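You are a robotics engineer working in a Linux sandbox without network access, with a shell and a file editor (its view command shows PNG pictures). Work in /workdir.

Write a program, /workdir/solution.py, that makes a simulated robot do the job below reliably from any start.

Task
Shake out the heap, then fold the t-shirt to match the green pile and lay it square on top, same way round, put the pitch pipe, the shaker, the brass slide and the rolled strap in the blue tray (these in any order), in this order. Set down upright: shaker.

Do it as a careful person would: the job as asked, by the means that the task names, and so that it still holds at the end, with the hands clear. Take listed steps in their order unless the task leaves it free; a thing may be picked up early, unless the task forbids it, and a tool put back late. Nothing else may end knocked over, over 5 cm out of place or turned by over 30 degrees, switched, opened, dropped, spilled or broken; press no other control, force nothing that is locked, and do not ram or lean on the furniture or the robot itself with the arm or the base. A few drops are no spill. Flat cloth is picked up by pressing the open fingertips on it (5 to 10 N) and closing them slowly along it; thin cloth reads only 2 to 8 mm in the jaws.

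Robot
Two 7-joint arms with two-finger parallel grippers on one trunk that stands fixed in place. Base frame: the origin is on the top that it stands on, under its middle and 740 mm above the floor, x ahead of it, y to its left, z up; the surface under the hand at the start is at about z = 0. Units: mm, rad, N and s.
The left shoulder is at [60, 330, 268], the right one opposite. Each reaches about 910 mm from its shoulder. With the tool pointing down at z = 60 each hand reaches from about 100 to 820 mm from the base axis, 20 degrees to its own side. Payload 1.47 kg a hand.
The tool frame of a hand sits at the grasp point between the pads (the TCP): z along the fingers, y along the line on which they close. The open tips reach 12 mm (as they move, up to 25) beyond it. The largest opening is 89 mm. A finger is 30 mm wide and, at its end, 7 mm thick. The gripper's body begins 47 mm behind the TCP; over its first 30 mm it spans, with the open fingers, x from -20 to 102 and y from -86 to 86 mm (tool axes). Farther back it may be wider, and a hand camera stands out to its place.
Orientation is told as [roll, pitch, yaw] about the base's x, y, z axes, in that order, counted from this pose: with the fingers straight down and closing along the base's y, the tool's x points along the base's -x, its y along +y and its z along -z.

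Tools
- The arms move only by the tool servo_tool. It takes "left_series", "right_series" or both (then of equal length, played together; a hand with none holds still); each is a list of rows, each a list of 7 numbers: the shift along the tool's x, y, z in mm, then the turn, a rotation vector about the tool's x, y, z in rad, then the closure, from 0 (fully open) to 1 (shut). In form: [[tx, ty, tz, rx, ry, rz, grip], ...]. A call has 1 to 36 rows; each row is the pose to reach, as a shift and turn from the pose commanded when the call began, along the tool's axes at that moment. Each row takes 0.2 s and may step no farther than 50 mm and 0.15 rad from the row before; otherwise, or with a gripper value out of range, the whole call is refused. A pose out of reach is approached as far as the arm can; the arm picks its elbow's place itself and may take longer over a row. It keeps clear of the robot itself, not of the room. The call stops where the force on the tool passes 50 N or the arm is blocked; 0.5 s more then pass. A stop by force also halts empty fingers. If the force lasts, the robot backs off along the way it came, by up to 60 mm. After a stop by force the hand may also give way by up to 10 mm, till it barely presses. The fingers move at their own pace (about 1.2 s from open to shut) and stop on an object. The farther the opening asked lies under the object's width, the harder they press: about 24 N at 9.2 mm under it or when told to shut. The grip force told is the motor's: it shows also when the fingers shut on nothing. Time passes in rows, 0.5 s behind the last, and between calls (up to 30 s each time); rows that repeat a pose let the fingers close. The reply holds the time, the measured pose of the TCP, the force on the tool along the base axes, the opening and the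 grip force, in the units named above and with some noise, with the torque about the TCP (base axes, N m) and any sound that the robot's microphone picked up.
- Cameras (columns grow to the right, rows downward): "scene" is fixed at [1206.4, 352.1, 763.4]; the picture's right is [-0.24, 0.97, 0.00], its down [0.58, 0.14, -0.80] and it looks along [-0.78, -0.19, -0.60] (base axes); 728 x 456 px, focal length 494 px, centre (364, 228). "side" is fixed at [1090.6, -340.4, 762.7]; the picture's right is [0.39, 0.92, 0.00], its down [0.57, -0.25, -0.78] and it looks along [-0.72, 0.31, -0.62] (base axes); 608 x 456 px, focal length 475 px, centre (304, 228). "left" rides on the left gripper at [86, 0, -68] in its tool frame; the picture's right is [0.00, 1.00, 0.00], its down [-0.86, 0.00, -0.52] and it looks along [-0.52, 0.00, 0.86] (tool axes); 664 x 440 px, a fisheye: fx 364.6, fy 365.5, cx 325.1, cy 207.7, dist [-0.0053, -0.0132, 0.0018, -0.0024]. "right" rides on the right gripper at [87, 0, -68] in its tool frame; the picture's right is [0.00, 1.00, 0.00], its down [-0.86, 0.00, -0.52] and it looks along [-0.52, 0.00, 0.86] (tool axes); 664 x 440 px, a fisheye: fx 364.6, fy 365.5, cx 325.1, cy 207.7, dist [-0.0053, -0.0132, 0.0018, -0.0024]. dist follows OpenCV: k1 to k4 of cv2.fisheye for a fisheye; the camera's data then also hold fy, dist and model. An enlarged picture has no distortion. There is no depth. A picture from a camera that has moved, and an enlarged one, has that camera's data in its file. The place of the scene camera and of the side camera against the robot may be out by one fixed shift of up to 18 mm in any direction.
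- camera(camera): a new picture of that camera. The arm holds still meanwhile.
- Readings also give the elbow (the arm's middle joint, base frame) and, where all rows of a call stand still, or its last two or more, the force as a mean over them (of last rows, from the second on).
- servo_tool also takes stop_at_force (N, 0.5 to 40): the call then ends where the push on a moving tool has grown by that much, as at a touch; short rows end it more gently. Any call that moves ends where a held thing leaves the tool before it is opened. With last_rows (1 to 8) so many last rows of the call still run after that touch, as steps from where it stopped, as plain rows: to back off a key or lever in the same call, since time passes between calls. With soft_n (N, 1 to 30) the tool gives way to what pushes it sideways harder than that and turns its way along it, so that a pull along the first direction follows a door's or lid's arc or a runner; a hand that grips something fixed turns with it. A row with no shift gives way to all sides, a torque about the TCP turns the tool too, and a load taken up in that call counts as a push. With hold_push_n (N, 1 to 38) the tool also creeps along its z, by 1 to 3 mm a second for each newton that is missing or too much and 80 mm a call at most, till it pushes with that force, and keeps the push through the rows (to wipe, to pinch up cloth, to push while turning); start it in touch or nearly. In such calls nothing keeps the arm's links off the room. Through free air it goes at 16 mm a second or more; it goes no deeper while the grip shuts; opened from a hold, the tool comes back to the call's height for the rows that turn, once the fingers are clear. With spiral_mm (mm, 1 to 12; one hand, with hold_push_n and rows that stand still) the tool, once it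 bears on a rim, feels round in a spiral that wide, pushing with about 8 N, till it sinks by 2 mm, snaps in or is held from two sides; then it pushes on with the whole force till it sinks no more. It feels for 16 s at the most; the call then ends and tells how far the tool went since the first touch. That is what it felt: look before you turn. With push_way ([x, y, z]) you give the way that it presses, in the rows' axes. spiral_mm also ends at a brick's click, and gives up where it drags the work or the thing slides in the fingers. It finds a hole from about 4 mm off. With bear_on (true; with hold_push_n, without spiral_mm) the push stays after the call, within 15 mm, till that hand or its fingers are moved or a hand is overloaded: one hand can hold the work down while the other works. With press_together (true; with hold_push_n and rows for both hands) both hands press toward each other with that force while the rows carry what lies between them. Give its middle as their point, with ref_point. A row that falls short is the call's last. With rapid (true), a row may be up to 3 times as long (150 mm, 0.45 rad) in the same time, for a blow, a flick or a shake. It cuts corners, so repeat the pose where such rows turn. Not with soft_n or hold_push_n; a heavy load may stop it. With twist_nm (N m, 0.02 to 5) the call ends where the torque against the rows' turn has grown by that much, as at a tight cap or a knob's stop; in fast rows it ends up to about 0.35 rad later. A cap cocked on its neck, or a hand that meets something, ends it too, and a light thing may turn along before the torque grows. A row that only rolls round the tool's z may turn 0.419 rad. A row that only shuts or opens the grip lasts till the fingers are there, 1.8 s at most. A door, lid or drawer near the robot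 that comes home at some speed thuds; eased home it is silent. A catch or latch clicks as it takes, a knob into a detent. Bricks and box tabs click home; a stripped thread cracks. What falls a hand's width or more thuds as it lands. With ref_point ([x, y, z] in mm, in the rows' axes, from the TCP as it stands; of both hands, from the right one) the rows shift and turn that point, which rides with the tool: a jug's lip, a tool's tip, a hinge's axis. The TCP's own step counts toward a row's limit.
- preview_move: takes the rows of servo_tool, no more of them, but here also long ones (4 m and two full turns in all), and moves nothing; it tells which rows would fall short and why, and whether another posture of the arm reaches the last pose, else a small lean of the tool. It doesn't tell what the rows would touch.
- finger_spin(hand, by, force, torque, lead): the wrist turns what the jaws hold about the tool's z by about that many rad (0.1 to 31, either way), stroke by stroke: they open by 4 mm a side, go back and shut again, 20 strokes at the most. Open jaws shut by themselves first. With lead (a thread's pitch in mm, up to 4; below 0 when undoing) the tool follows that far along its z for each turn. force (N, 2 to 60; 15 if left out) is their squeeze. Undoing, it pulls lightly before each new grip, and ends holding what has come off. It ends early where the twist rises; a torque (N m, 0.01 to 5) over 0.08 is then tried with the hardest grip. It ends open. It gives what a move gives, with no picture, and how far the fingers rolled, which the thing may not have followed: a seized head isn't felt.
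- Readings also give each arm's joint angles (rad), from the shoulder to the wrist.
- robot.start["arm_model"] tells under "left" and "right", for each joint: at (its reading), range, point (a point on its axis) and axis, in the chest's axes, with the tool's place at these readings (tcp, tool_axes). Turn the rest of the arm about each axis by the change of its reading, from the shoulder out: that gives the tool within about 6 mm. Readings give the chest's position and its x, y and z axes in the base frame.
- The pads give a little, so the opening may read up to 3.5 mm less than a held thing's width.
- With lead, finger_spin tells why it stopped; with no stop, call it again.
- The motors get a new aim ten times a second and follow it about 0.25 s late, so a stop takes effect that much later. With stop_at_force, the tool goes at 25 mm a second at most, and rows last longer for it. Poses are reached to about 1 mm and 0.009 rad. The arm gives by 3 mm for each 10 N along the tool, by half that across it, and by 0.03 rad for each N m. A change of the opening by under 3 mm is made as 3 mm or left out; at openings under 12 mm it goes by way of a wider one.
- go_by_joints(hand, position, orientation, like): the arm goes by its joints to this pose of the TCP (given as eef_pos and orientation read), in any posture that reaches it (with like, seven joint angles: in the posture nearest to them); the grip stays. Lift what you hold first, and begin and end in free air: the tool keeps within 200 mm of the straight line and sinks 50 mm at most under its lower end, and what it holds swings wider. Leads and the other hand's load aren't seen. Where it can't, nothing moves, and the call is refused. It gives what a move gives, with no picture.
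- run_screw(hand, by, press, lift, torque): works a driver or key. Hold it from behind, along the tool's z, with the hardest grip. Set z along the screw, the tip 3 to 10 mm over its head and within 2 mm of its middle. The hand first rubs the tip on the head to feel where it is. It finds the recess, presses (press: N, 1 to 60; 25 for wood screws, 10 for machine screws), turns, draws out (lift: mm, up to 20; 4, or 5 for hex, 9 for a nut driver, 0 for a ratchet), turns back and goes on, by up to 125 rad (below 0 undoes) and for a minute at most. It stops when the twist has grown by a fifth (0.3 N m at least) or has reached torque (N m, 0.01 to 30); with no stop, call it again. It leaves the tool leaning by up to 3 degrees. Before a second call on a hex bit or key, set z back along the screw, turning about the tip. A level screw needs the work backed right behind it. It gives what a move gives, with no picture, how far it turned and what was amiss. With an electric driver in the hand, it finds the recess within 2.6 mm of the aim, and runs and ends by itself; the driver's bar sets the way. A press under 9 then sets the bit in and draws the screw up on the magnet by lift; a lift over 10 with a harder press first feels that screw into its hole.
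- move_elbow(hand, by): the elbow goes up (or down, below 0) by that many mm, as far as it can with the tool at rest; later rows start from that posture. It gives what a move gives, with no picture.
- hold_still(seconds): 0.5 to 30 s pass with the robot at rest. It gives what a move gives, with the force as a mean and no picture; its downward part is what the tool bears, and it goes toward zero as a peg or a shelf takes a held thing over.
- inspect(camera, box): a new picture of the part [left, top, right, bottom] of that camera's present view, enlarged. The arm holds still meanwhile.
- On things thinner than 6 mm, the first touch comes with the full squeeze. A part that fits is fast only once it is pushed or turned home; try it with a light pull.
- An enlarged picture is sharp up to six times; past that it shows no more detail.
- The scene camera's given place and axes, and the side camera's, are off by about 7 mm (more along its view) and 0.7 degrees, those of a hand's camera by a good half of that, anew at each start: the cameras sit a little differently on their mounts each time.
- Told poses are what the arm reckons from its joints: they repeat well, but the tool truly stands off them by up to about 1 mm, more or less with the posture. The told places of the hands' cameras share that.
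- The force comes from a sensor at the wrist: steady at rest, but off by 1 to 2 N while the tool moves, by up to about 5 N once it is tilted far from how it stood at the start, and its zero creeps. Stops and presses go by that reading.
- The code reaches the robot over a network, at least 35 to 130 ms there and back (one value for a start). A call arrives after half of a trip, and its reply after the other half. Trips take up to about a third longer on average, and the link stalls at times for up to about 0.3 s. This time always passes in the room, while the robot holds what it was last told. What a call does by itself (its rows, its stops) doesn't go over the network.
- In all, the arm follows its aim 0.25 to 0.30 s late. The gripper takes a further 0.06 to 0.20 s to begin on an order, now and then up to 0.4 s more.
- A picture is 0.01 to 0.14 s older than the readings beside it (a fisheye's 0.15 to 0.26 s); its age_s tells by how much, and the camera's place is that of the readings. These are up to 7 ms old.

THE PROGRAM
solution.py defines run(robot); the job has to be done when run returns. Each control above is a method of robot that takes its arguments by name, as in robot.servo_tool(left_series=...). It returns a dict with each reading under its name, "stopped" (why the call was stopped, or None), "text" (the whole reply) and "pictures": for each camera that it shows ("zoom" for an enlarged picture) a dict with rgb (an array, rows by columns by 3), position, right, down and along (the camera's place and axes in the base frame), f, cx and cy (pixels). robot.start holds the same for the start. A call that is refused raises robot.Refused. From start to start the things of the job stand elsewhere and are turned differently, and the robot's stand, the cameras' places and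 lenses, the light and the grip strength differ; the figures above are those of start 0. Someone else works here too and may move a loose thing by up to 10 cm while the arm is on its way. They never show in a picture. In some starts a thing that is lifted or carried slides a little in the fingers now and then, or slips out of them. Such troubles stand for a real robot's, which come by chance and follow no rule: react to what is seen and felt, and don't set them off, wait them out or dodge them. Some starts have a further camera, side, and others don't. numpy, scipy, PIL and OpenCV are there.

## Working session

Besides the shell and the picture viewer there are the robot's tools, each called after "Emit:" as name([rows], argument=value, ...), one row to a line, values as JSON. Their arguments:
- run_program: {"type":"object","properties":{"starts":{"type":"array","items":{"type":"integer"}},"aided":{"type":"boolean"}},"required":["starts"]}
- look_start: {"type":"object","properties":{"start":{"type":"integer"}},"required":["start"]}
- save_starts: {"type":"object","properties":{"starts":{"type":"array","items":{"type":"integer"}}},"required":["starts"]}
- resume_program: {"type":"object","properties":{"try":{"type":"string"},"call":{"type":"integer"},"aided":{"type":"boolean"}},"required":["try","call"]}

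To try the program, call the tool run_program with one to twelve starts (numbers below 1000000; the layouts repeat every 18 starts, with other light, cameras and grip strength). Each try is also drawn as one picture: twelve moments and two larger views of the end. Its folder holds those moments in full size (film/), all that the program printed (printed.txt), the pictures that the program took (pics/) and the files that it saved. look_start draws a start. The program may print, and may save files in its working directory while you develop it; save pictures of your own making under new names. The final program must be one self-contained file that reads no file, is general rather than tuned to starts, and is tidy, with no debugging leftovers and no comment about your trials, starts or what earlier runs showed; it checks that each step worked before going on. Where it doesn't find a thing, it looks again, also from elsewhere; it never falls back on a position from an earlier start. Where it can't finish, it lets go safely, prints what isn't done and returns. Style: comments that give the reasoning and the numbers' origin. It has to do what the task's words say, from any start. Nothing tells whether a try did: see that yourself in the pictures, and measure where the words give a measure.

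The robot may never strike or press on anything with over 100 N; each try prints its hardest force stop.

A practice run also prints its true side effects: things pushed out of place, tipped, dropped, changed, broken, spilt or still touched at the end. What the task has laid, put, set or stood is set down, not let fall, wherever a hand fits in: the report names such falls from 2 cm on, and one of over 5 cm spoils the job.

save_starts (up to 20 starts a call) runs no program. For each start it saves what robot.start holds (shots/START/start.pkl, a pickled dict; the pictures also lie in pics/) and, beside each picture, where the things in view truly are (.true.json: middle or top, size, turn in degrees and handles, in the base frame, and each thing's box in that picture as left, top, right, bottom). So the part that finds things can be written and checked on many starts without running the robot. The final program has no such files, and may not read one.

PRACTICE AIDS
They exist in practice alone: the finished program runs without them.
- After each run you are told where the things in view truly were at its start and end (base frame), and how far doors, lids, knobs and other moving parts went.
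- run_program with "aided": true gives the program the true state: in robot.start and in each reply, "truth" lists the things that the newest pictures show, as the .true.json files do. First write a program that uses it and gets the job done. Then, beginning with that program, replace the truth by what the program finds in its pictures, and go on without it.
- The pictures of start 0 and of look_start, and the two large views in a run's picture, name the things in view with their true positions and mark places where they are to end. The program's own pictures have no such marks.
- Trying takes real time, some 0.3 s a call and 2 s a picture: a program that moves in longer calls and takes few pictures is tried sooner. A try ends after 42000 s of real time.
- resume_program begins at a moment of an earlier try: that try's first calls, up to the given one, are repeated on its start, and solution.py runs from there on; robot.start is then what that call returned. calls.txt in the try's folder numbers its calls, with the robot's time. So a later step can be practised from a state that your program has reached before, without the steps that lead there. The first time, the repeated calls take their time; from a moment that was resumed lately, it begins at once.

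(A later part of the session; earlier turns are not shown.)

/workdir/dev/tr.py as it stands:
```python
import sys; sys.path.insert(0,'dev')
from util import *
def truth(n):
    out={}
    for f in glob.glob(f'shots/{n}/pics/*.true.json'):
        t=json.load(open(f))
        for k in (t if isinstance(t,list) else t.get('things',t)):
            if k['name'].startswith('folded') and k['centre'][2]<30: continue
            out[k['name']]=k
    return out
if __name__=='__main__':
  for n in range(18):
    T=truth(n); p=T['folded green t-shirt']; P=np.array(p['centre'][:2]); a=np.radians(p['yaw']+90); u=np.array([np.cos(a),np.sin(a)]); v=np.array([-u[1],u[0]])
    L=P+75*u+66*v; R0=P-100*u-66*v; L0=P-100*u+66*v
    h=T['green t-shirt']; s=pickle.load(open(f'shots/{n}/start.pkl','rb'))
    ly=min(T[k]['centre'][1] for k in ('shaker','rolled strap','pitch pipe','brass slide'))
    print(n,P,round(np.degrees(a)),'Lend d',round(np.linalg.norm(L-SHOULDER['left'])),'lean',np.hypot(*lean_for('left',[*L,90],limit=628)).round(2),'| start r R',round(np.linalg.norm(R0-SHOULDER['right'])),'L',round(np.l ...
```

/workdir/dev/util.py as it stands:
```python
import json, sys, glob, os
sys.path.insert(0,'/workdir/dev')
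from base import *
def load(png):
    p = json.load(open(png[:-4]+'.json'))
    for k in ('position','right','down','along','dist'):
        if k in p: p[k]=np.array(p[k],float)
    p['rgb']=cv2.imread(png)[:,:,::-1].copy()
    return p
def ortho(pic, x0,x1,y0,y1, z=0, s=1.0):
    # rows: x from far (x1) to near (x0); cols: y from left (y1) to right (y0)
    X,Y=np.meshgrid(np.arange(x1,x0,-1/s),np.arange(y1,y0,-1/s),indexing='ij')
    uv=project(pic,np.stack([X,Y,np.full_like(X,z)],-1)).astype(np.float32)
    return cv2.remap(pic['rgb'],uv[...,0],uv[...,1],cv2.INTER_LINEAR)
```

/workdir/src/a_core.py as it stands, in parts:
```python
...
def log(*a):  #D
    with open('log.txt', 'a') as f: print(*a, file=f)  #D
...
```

```bash
cd /workdir; awk '/^strip/{p=1} p' runs/010_start16/log.txt | cut -c1-260 | head -12; echo; awk '/^strip/{p=1} p' runs/010_start2/log.txt | cut -c1-260 | head -12; echo;  awk '/^strip/{p=1} p' runs/010_start0/log.txt | cut -c1-260 | head -9; python3 dev/tr.py | cut -c1-170
```

```text
strip -423.46271087490453 0.7201570640545899 03:08:49
  t=113.5 dt=3.4 wall=9 n=9 {'rapid': True} l:[201.2, -104.2, 178.9] e=52 F[-0.1, 0.0, 0.0] w=30.1 r:[197.2, -245.3, 182.3] e=52 F[-0.4, 0.7, -0.1] w=30.1 left hand out of reach, approached as far as the arm can: row 8 (row 8: the arm would meet the other arm;
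  t=116.2 dt=2.7 wall=7 n=5  l:[199.9, -109.6, 138.8] e=110 F[-0.2, 0.2, 0.2] w=30.1 r:[197.4, -244.7, 148.5] e=118 F[0.0, 0.2, 0.3] w=30.1 right hand out of reach, approached as far as the arm can: row 1 (row 1: the arm would meet the other arm; short by 6.0 
  t=117.0 dt=0.8 wall=2 n=1  l:[199.9, -109.6, 137.7] e=1 F[0.0, 0.0, 0.1] w=30.1 r:[197.2, -245.0, 146.8] e=0 F[0.2, 0.3, -0.1] w=30.1
  t=117.8 dt=0.8 wall=2 n=1  l:[200.1, -109.5, 135.5] e=0 F[-0.1, 0.1, 0.1] w=30.1 r:[197.2, -244.9, 144.8] e=0 F[-0.3, 0.4, 0.0] w=30.1
  t=123.9 dt=6.1 wall=27 n=24  l:[586.4, -117.7, 44.1] e=1 F[-0.3, 0.1, 0.0] w=0.0 r:[585.3, -260.1, 43.9] e=1 F[-0.1, 0.2, 0.9] w=0.0
  t=125.9 dt=2.0 wall=34 n=3  l:[596.0, -117.3, 112.9] e=2 F[-0.3, -0.2, -0.3] w=38.1 r:[594.7, -260.2, 113.7] e=2 F[-0.1, 0.6, 0.2] w=38.1
  t=128.6 dt=2.7 wall=7 n=10 {'rapid': True} r:[463.6, -187.0, 446.3] e=1 F[-0.2, -0.1, 0.2] w=88.7 l:[327.8, 579.8, 381.8] e=3 F[-0.3, 0.2, -0.2] w=88.7
  TRUTH right [[586.0, -146.0, 16.0], [565.0, -227.0, 22.0], [251.0, -242.0, 14.0], [281.0, -159.0, 26.0]] [180.0, -191.0, 2.0] 41.0 0.52
packet [ 389. -186.] [ 1.0000000e+00 -2.4492936e-16] 430.0 196.0
  t=131.1 dt=2.5 wall=5 n=8 {'rapid': True} l:[327.8, 579.7, 381.8] e=3 F[-0.3, 0.1, 0.1] w=88.7 r:[188.0, -186.6, 127.3] e=2 F[0.6, 0.3, 0.3] w=39.1
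  t=133.4 dt=2.3 wall=17 n=4  r:[188.8, -186.8, 28.4] e=1 F[0.3, 0.7, 0.0] w=39.1

strip -417.2412714795915 9.828416860100091 03:07:17
  t=115.6 dt=2.8 wall=13 n=9 {'rapid': True} l:[253.0, -51.4, 128.2] e=2 F[0.6, -0.4, -0.2] w=29.6 r:[256.6, -192.3, 128.2] e=1 F[0.4, 0.3, -0.4] w=30.0
  t=117.7 dt=2.1 wall=29 n=4  l:[253.6, -52.1, 30.3] e=2 F[0.3, 0.0, 4.7] w=30.0 r:[257.2, -191.5, 30.1] e=2 F[-0.2, 0.0, 3.1] w=30.4
  t=127.8 dt=10.1 wall=300 n=19  l:[641.0, -45.4, 41.9] e=4 F[1.3, -0.5, 1.1] w=2.9 r:[644.9, -186.9, 45.1] e=2 F[0.2, 0.6, 1.1] w=2.5
  t=129.7 dt=1.9 wall=62 n=3  l:[651.4, -45.3, 111.7] e=4 F[0.4, -0.4, -0.2] w=37.6 r:[654.2, -187.5, 114.9] e=1 F[0.0, 0.4, -0.1] w=37.6
  t=133.0 dt=3.3 wall=23 n=9 {'rapid': True} r:[464.1, -116.3, 446.4] e=1 F[-0.2, -0.1, -0.2] w=88.3 l:[327.2, 579.9, 383.0] e=4 F[0.2, -0.1, 0.2] w=88.7
  TRUTH right [[629.0, -71.0, 7.0], [628.0, -146.0, 9.0], [582.0, -168.0, 9.0], [526.0, -45.0, 10.0]] [667.0, -106.0, 2.0] 40.0 0.29
packet [ 569.94312175 -121.42063777] [0.99405342 0.10889347] 227.67148203764646 204.5302942128314
  t=135.5 dt=2.5 wall=7 n=8 {'rapid': True} l:[327.2, 579.9, 383.0] e=4 F[0.2, 0.0, 0.1] w=88.7 r:[471.9, -131.9, 128.3] e=0 F[0.0, 0.3, -0.4] w=39.5
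  t=136.9 dt=1.4 wall=23 n=4  r:[472.2, -131.4, 29.2] e=1 F[-0.5, -0.3, 1.9] w=39.5
  t=137.8 dt=0.9 wall=27 n=1  r:[472.5, -131.3, 28.7] e=2 F[-0.5, -0.2, 3.3] w=39.5
  t=145.5 dt=7.7 wall=266 n=11  r:[620.6, -115.1, 330.2] e=1 F[-0.2, 0.2, -0.7] w=6.8

strip -414.683235779677 11.861210068540492 03:11:15
  t=119.4 dt=2.5 wall=6 n=8 {'rapid': True} l:[285.3, 188.2, 127.6] e=4 F[0.2, 0.2, 0.3] w=29.9 r:[290.4, 43.0, 127.6] e=3 F[0.3, 0.0, -0.2] w=29.5
  t=121.2 dt=1.8 wall=20 n=4  l:[286.8, 187.5, 29.5] e=4 F[-0.4, 0.2, 5.4] w=30.2 r:[291.1, 42.6, 28.4] e=4 F[-0.3, -0.2, 2.8] w=29.5
  t=131.2 dt=10.0 wall=344 n=19  l:[673.7, 194.0, 44.4] e=3 F[0.1, 0.3, -0.2] w=0.0 r:[678.4, 49.1, 45.0] e=3 F[-0.3, 0.6, 0.3] w=3.6
  t=134.0 dt=2.8 wall=69 n=3  l:[683.3, 192.9, 113.3] e=2 F[0.0, 0.2, 0.0] w=38.2 r:[687.6, 49.9, 113.6] e=2 F[0.5, 0.5, -0.2] w=37.4
  t=137.4 dt=3.4 wall=9 n=9 {'rapid': True} l:[462.2, 121.8, 444.1] e=3 F[0.1, 0.5, 0.0] w=88.6 r:[331.8, -580.3, 380.7] e=2 F[0.3, 0.0, -0.3] w=88.6
  TRUTH left [[666.0, 169.0, 18.0], [655.0, 60.0, 12.0], [576.0, 52.0, 18.0], [540.0, 140.0, 21.0]] [622.0, 46.0, 34.0] 78.0 0.29
packet [587.69625288 120.58555488] [0.9946026  0.10375774] 213.59262864340303 212.06629423885934
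  t=140.8 dt=3.4 wall=11 n=9 {'rapid': True} l:[331.1, 581.1, 381.0] e=2 F[0.0, 0.2, -0.2] w=88.6 r:[499.3, 110.4, 127.9] e=3 F[0.1, 0.4, -0.1] w=40.0
0 [ 318. -247.] 19 Lend d 579 lean 0.0 | start r R 185 L 181 far 723.0 things y 366.0 tray [454.0, 429.0, 4.0] [ 1. -0.  0.] [-0.1, -0.1, 268.0]Traceback (most recent call last):
  File "/workdir/dev/tr.py", line 13, in <module>
    T=truth(n); p=T['folded green t-shirt']; P=np.array(p['centre'][:2]); a=np.radians(p['yaw']+90); u=np.array([np.cos(a),np.sin(a)]); v=np.array([-u[1],u[0]])
                  ~^^^^^^^^^^^^^^^^^^^^^^^^
KeyError: 'folded green t-shirt'
```

```bash
cd /workdir; python3 - <<'E'
import cv2,glob,numpy as np,sys
def crop(n,s,run='010'):
    f=f'runs/{run}_start{n}/{s}.jpg'; im=cv2.imread(f)
    b,g,r=[im[...,k].astype(int) for k in range(3)]
    m=(g>1.05*r+2)&(g>1.2*b+2); m[330:]=0
    c=int(np.median(np.nonzero(m)[1])); im=cv2.copyMakeBorder(im,0,0,400,400,0)[0:420,c+150:c+650]
    im=cv2.resize(im,(400,336),interpolation=cv2.INTER_AREA); cv2.putText(im,f'{n} {s}',(3,14),0,0.5,(0,255,255),1); return im
rows=[[crop(n,'s0') for n in (10,11,12,9)],[crop(n,'s1') for n in (10,11,12,9)]]
cv2.imwrite('viz/a.png',np.vstack([np.hstack(r) for r in rows]))
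E
grep -hE "^(drag|moved|lane)" runs/010_start1[012]/log.txt; sed -n '/def pose/,/def lines/p' dev/base.py; awk '/^moved/{p=1} p' runs/010_start11/log.txt | cut -c1-220 | head -14
```

```text
lane -41.455967518740806 189.0 -271.9119350374816
drag [ 0. 65.]
moved [-12  16] [2.46507884 9.24559928] [-6.6862915 -2.6862915]
lane -105.61364267672326 196.0 -350.61364267672326
drag [ 0. 90.]
moved [-14  26] [-1.82633508  5.81031663] [1.85786438 0.        ]
lane 3.0516102773308944 262.0 -241.9483897226691
drag [ 0. 50.]
moved [-8 10] [1.34523779 5.12402513] [-12.97056275  -2.        ]
    def pose(self, h, p=None, yaw=None, lean=None, grip=None, z=None, by=None, base=None):
        a = (self.aim[h] if base is None else base).copy()
        if p is not None: a[:len(p)] = p
        if z is not None: a[2] = z
        if by is not None: a[:3] += by
        if lean is not None: a[3:5] = lean_for(h, a) if isinstance(lean, str) else lean
        if yaw is not None: a[5] = self.legal(h, a, yaw)
        if grip is not None: a[6] = grip
        return a

    def lines(self, goals, step=45.0, turn=0.14, rows=1):
moved [-14  26] [-1.82633508  5.81031663] [1.85786438 0.        ]
  t=25.6 dt=3.9 wall=20 n=11 {'rapid': True} l:[553.9, -290.7, 129.6] e=1 F[-0.2, -0.3, 0.0] w=26.4 r:[626.6, -550.7, 126.7] e=2 F[-0.1, -0.2, 0.0] w=26.4
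  t=27.8 dt=2.2 wall=115 n=4  l:[553.1, -290.4, 29.8] e=1 F[0.7, -0.7, 1.7] w=26.4 r:[627.4, -550.7, 29.8] e=5 F[-1.1, 0.6, 4.7] w=26.4
  t=28.6 dt=0.8 wall=63 n=1  l:[553.1, -290.4, 29.8] e=2 F[-0.4, 0.6, 3.4] w=26.4
  t=34.2 dt=5.6 wall=343 n=15  l:[519.4, 94.7, 429.8] e=1 F[-0.2, -1.4, -0.3] w=2.8 r:[520.6, -306.5, 429.1] e=1 F[0.1, 1.1, -0.5] w=2.4
  t=35.8 dt=1.6 wall=55 n=15 {'stop_at_force': 2.5} l:[519.2, 107.3, 430.2] e=62 F[0.1, -3.3, -0.4] w=2.8 r:[520.3, -319.9, 428.8] e=61 F[0.2, 2.4, -0.7] w=2.4 stopped in row 5 (left hand): the force on the tool changed 
  t=37.4 dt=1.6 wall=54 n=5 {'rapid': True} l:[520.1, 104.7, 431.9] e=2 F[-0.8, -1.3, -0.4] w=2.8 r:[520.0, -314.5, 432.2] e=2 F[-0.2, 1.4, -0.2] w=2.4
  TRUTH scene [[471.0, -212.0, 313.0], [490.0, -354.0, 298.0], [534.0, -215.0, 59.0], [522.0, 97.0, 397.0]] [533.0, 15.0, 163.0] 424.0 0.18
  t=42.0 dt=4.6 wall=144 n=15  l:[339.2, 81.6, 48.7] e=2 F[0.5, -0.3, -0.2] w=2.8 r:[341.2, -290.0, 49.4] e=2 F[-0.1, 0.1, -0.1] w=2.4
  t=43.9 dt=1.9 wall=70 n=3  l:[338.9, 81.7, 117.9] e=3 F[0.0, -0.5, -0.5] w=37.6 r:[341.0, -290.1, 118.6] e=1 F[-0.3, -0.2, -0.4] w=37.6
  t=46.1 dt=2.2 wall=9 n=8 {'rapid': True} r:[394.7, -102.9, 540.7] e=3 F[-0.2, -0.3, -0.5] w=88.8 l:[332.1, 581.4, 381.4] e=3 F[0.1, -0.3, -0.5] w=88.8
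  TRUTH right [[402.0, -223.0, 2.0], [405.0, -346.0, 2.0], [702.0, -205.0, 5.0], [343.0, 75.0, 14.0]] [585.0, 25.0, 2.0] 31.0 0.81
hem [627.55930778  -3.55930778] [ 704.         -215.89653634] 225.67737605226503
```

View /workdir/viz/a.png

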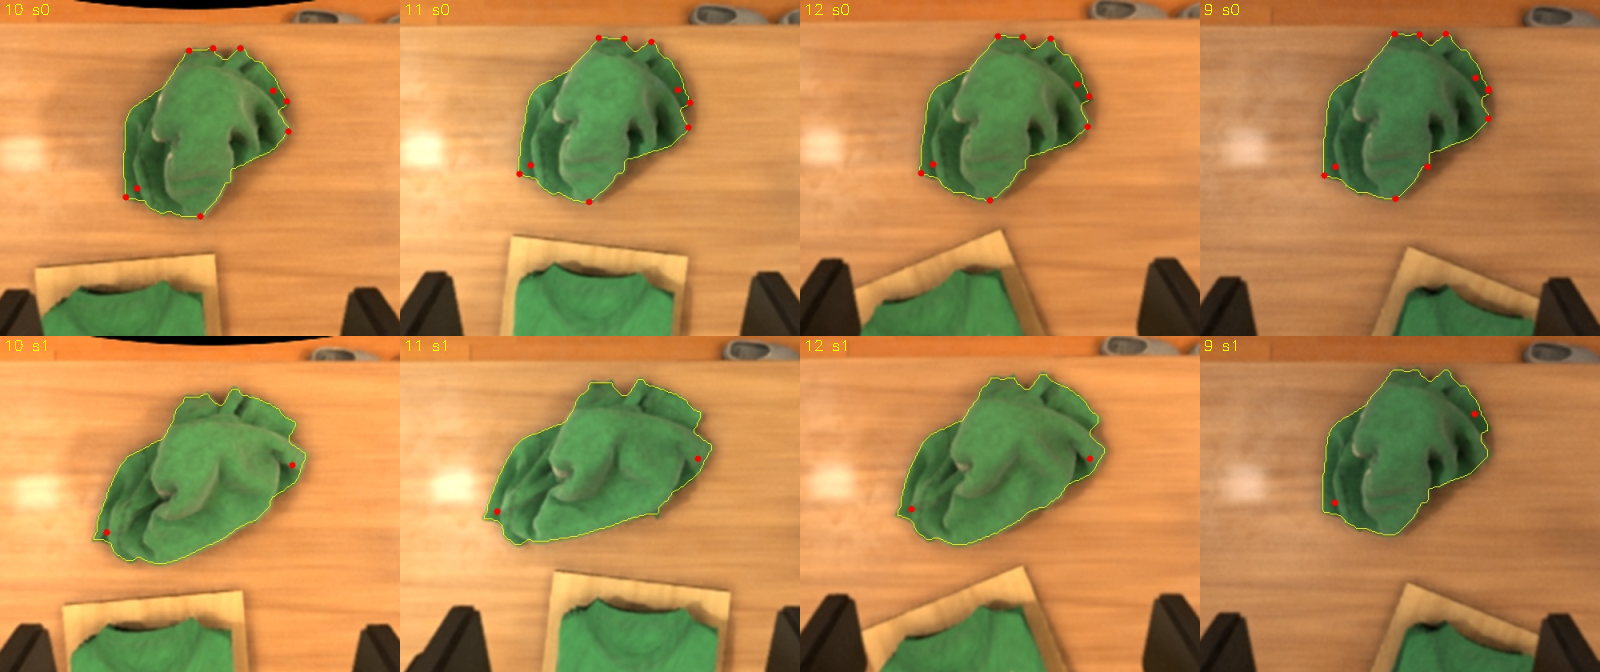

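```bash
cd /workdir; python3 - <<'E'
import cv2,glob,numpy as np
def crop(n,s,run='010'):
    f=f'runs/{run}_start{n}/{s}.jpg'; im=cv2.imread(f)
    if im is None: return np.zeros((330,270,3),np.uint8)
    lane=float([l for l in open(f'runs/{run}_start{n}/log.txt') if l.startswith('lane')][0].split()[1])
    c=int(850-lane); im=cv2.copyMakeBorder(im,0,0,400,400,0)[60:610,c+175:c+625]
    im=cv2.resize(im,(270,330),interpolation=cv2.INTER_AREA); cv2.putText(im,f'{n} {s}',(3,14),0,0.5,(0,255,255),1); return im
rows=[[crop(n,'s40') for n in (0,1,3,4,9,16)],[crop(7,'s40'),crop(7,'s41'),crop(7,'s42'),crop(2,'s40'),crop(2,'s41'),crop(3,'s41')]]
cv2.imwrite('viz/a.png',np.vstack([np.hstack(r) for r in rows]))
E
```

```text
(no output)
```

View /workdir/viz/a.png

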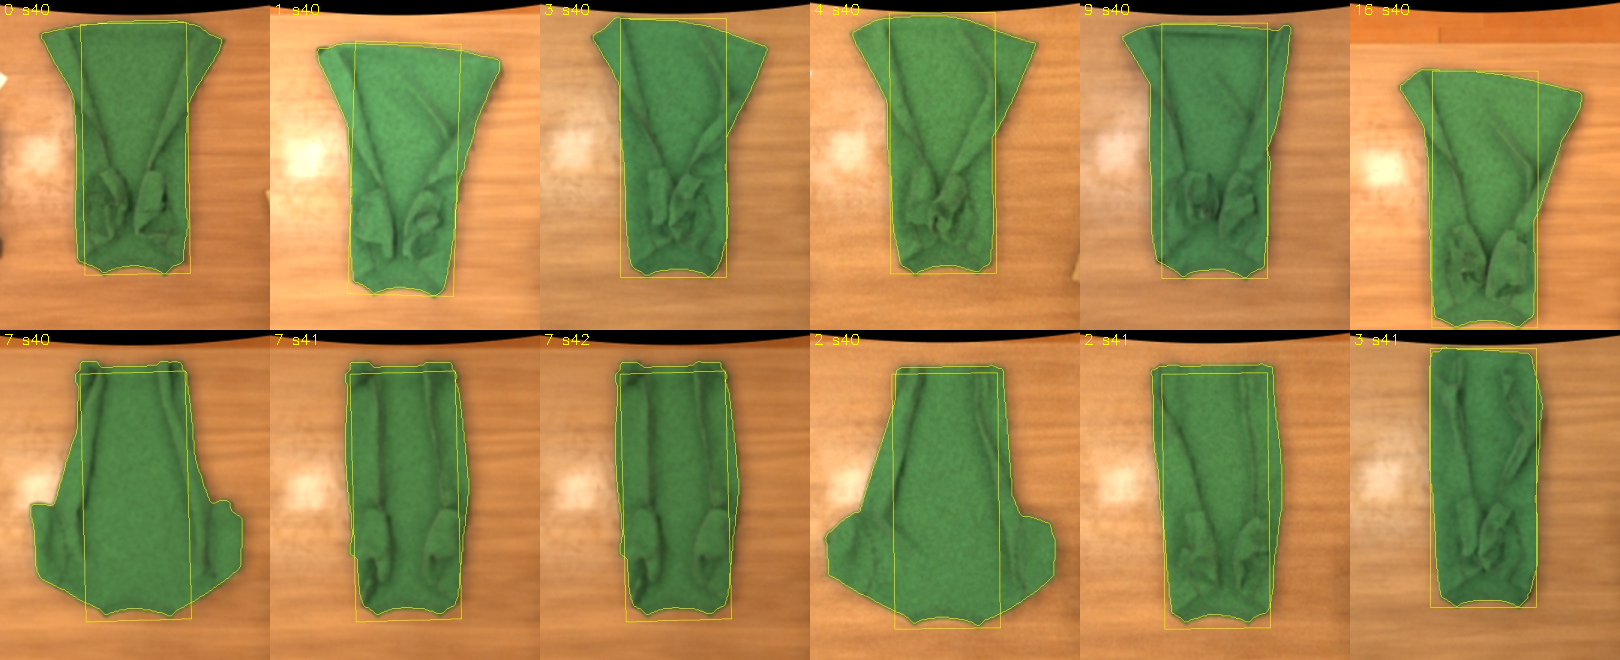

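```bash
cd /workdir; grep -hE "stopped|out of reach|thud|sound" runs/010_start*/log.txt | grep -v "stop_at_force': 2.5" | sed -E 's/F\[[^]]*\]//g' | cut -c1-250 | head -30; echo; grep -hE "stopped|out of reach|thud|sound" runs/012_start*/log.txt | grep -v "stop_at_force" | sed -E 's/F\[[^]]*\]//g' | cut -c1-250 | head; grep -h "   err [a-z]* [a-z]* \[\|   err shaker" runs/012*/log.txt | wc -l
```

```text
  t=113.5 dt=3.4 wall=9 n=9 {'rapid': True} l:[201.2, -104.2, 178.9] e=52  w=30.1 r:[197.2, -245.3, 182.3] e=52  w=30.1 left hand out of reach, approached as far as the arm can: row 8 (row 8: the arm would meet the other arm; short by 12.0 mm and 0.0
  t=116.2 dt=2.7 wall=7 n=5  l:[199.9, -109.6, 138.8] e=110  w=30.1 r:[197.4, -244.7, 148.5] e=118  w=30.1 right hand out of reach, approached as far as the arm can: row 1 (row 1: the arm would meet the other arm; short by 6.0 mm and 0.0 rad)

  t=34.8 dt=1.5 wall=6 n=10  l:[343.6, 405.4, 91.4] e=147  w=0.0 stopped in row 5 (left hand): the held thing left the tool; the commanded pose is now the measured one
TROUBLE a move was stopped: stopped in row 5 (left hand): the held thing left the tool; the commanded pose is now the measured one
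  t=27.8 dt=1.4 wall=7 n=9  l:[293.1, 652.3, 91.0] e=135  w=0.0 stopped in row 5 (left hand): the held thing left the tool; the commanded pose is now the measured one
TROUBLE a move was stopped: stopped in row 5 (left hand): the held thing left the tool; the commanded pose is now the measured one
  t=39.1 dt=1.5 wall=8 n=9  l:[312.4, 652.0, 90.9] e=117  w=0.0 stopped in row 5 (left hand): the held thing left the tool; the commanded pose is now the measured one
TROUBLE a move was stopped: stopped in row 5 (left hand): the held thing left the tool; the commanded pose is now the measured one
528
```

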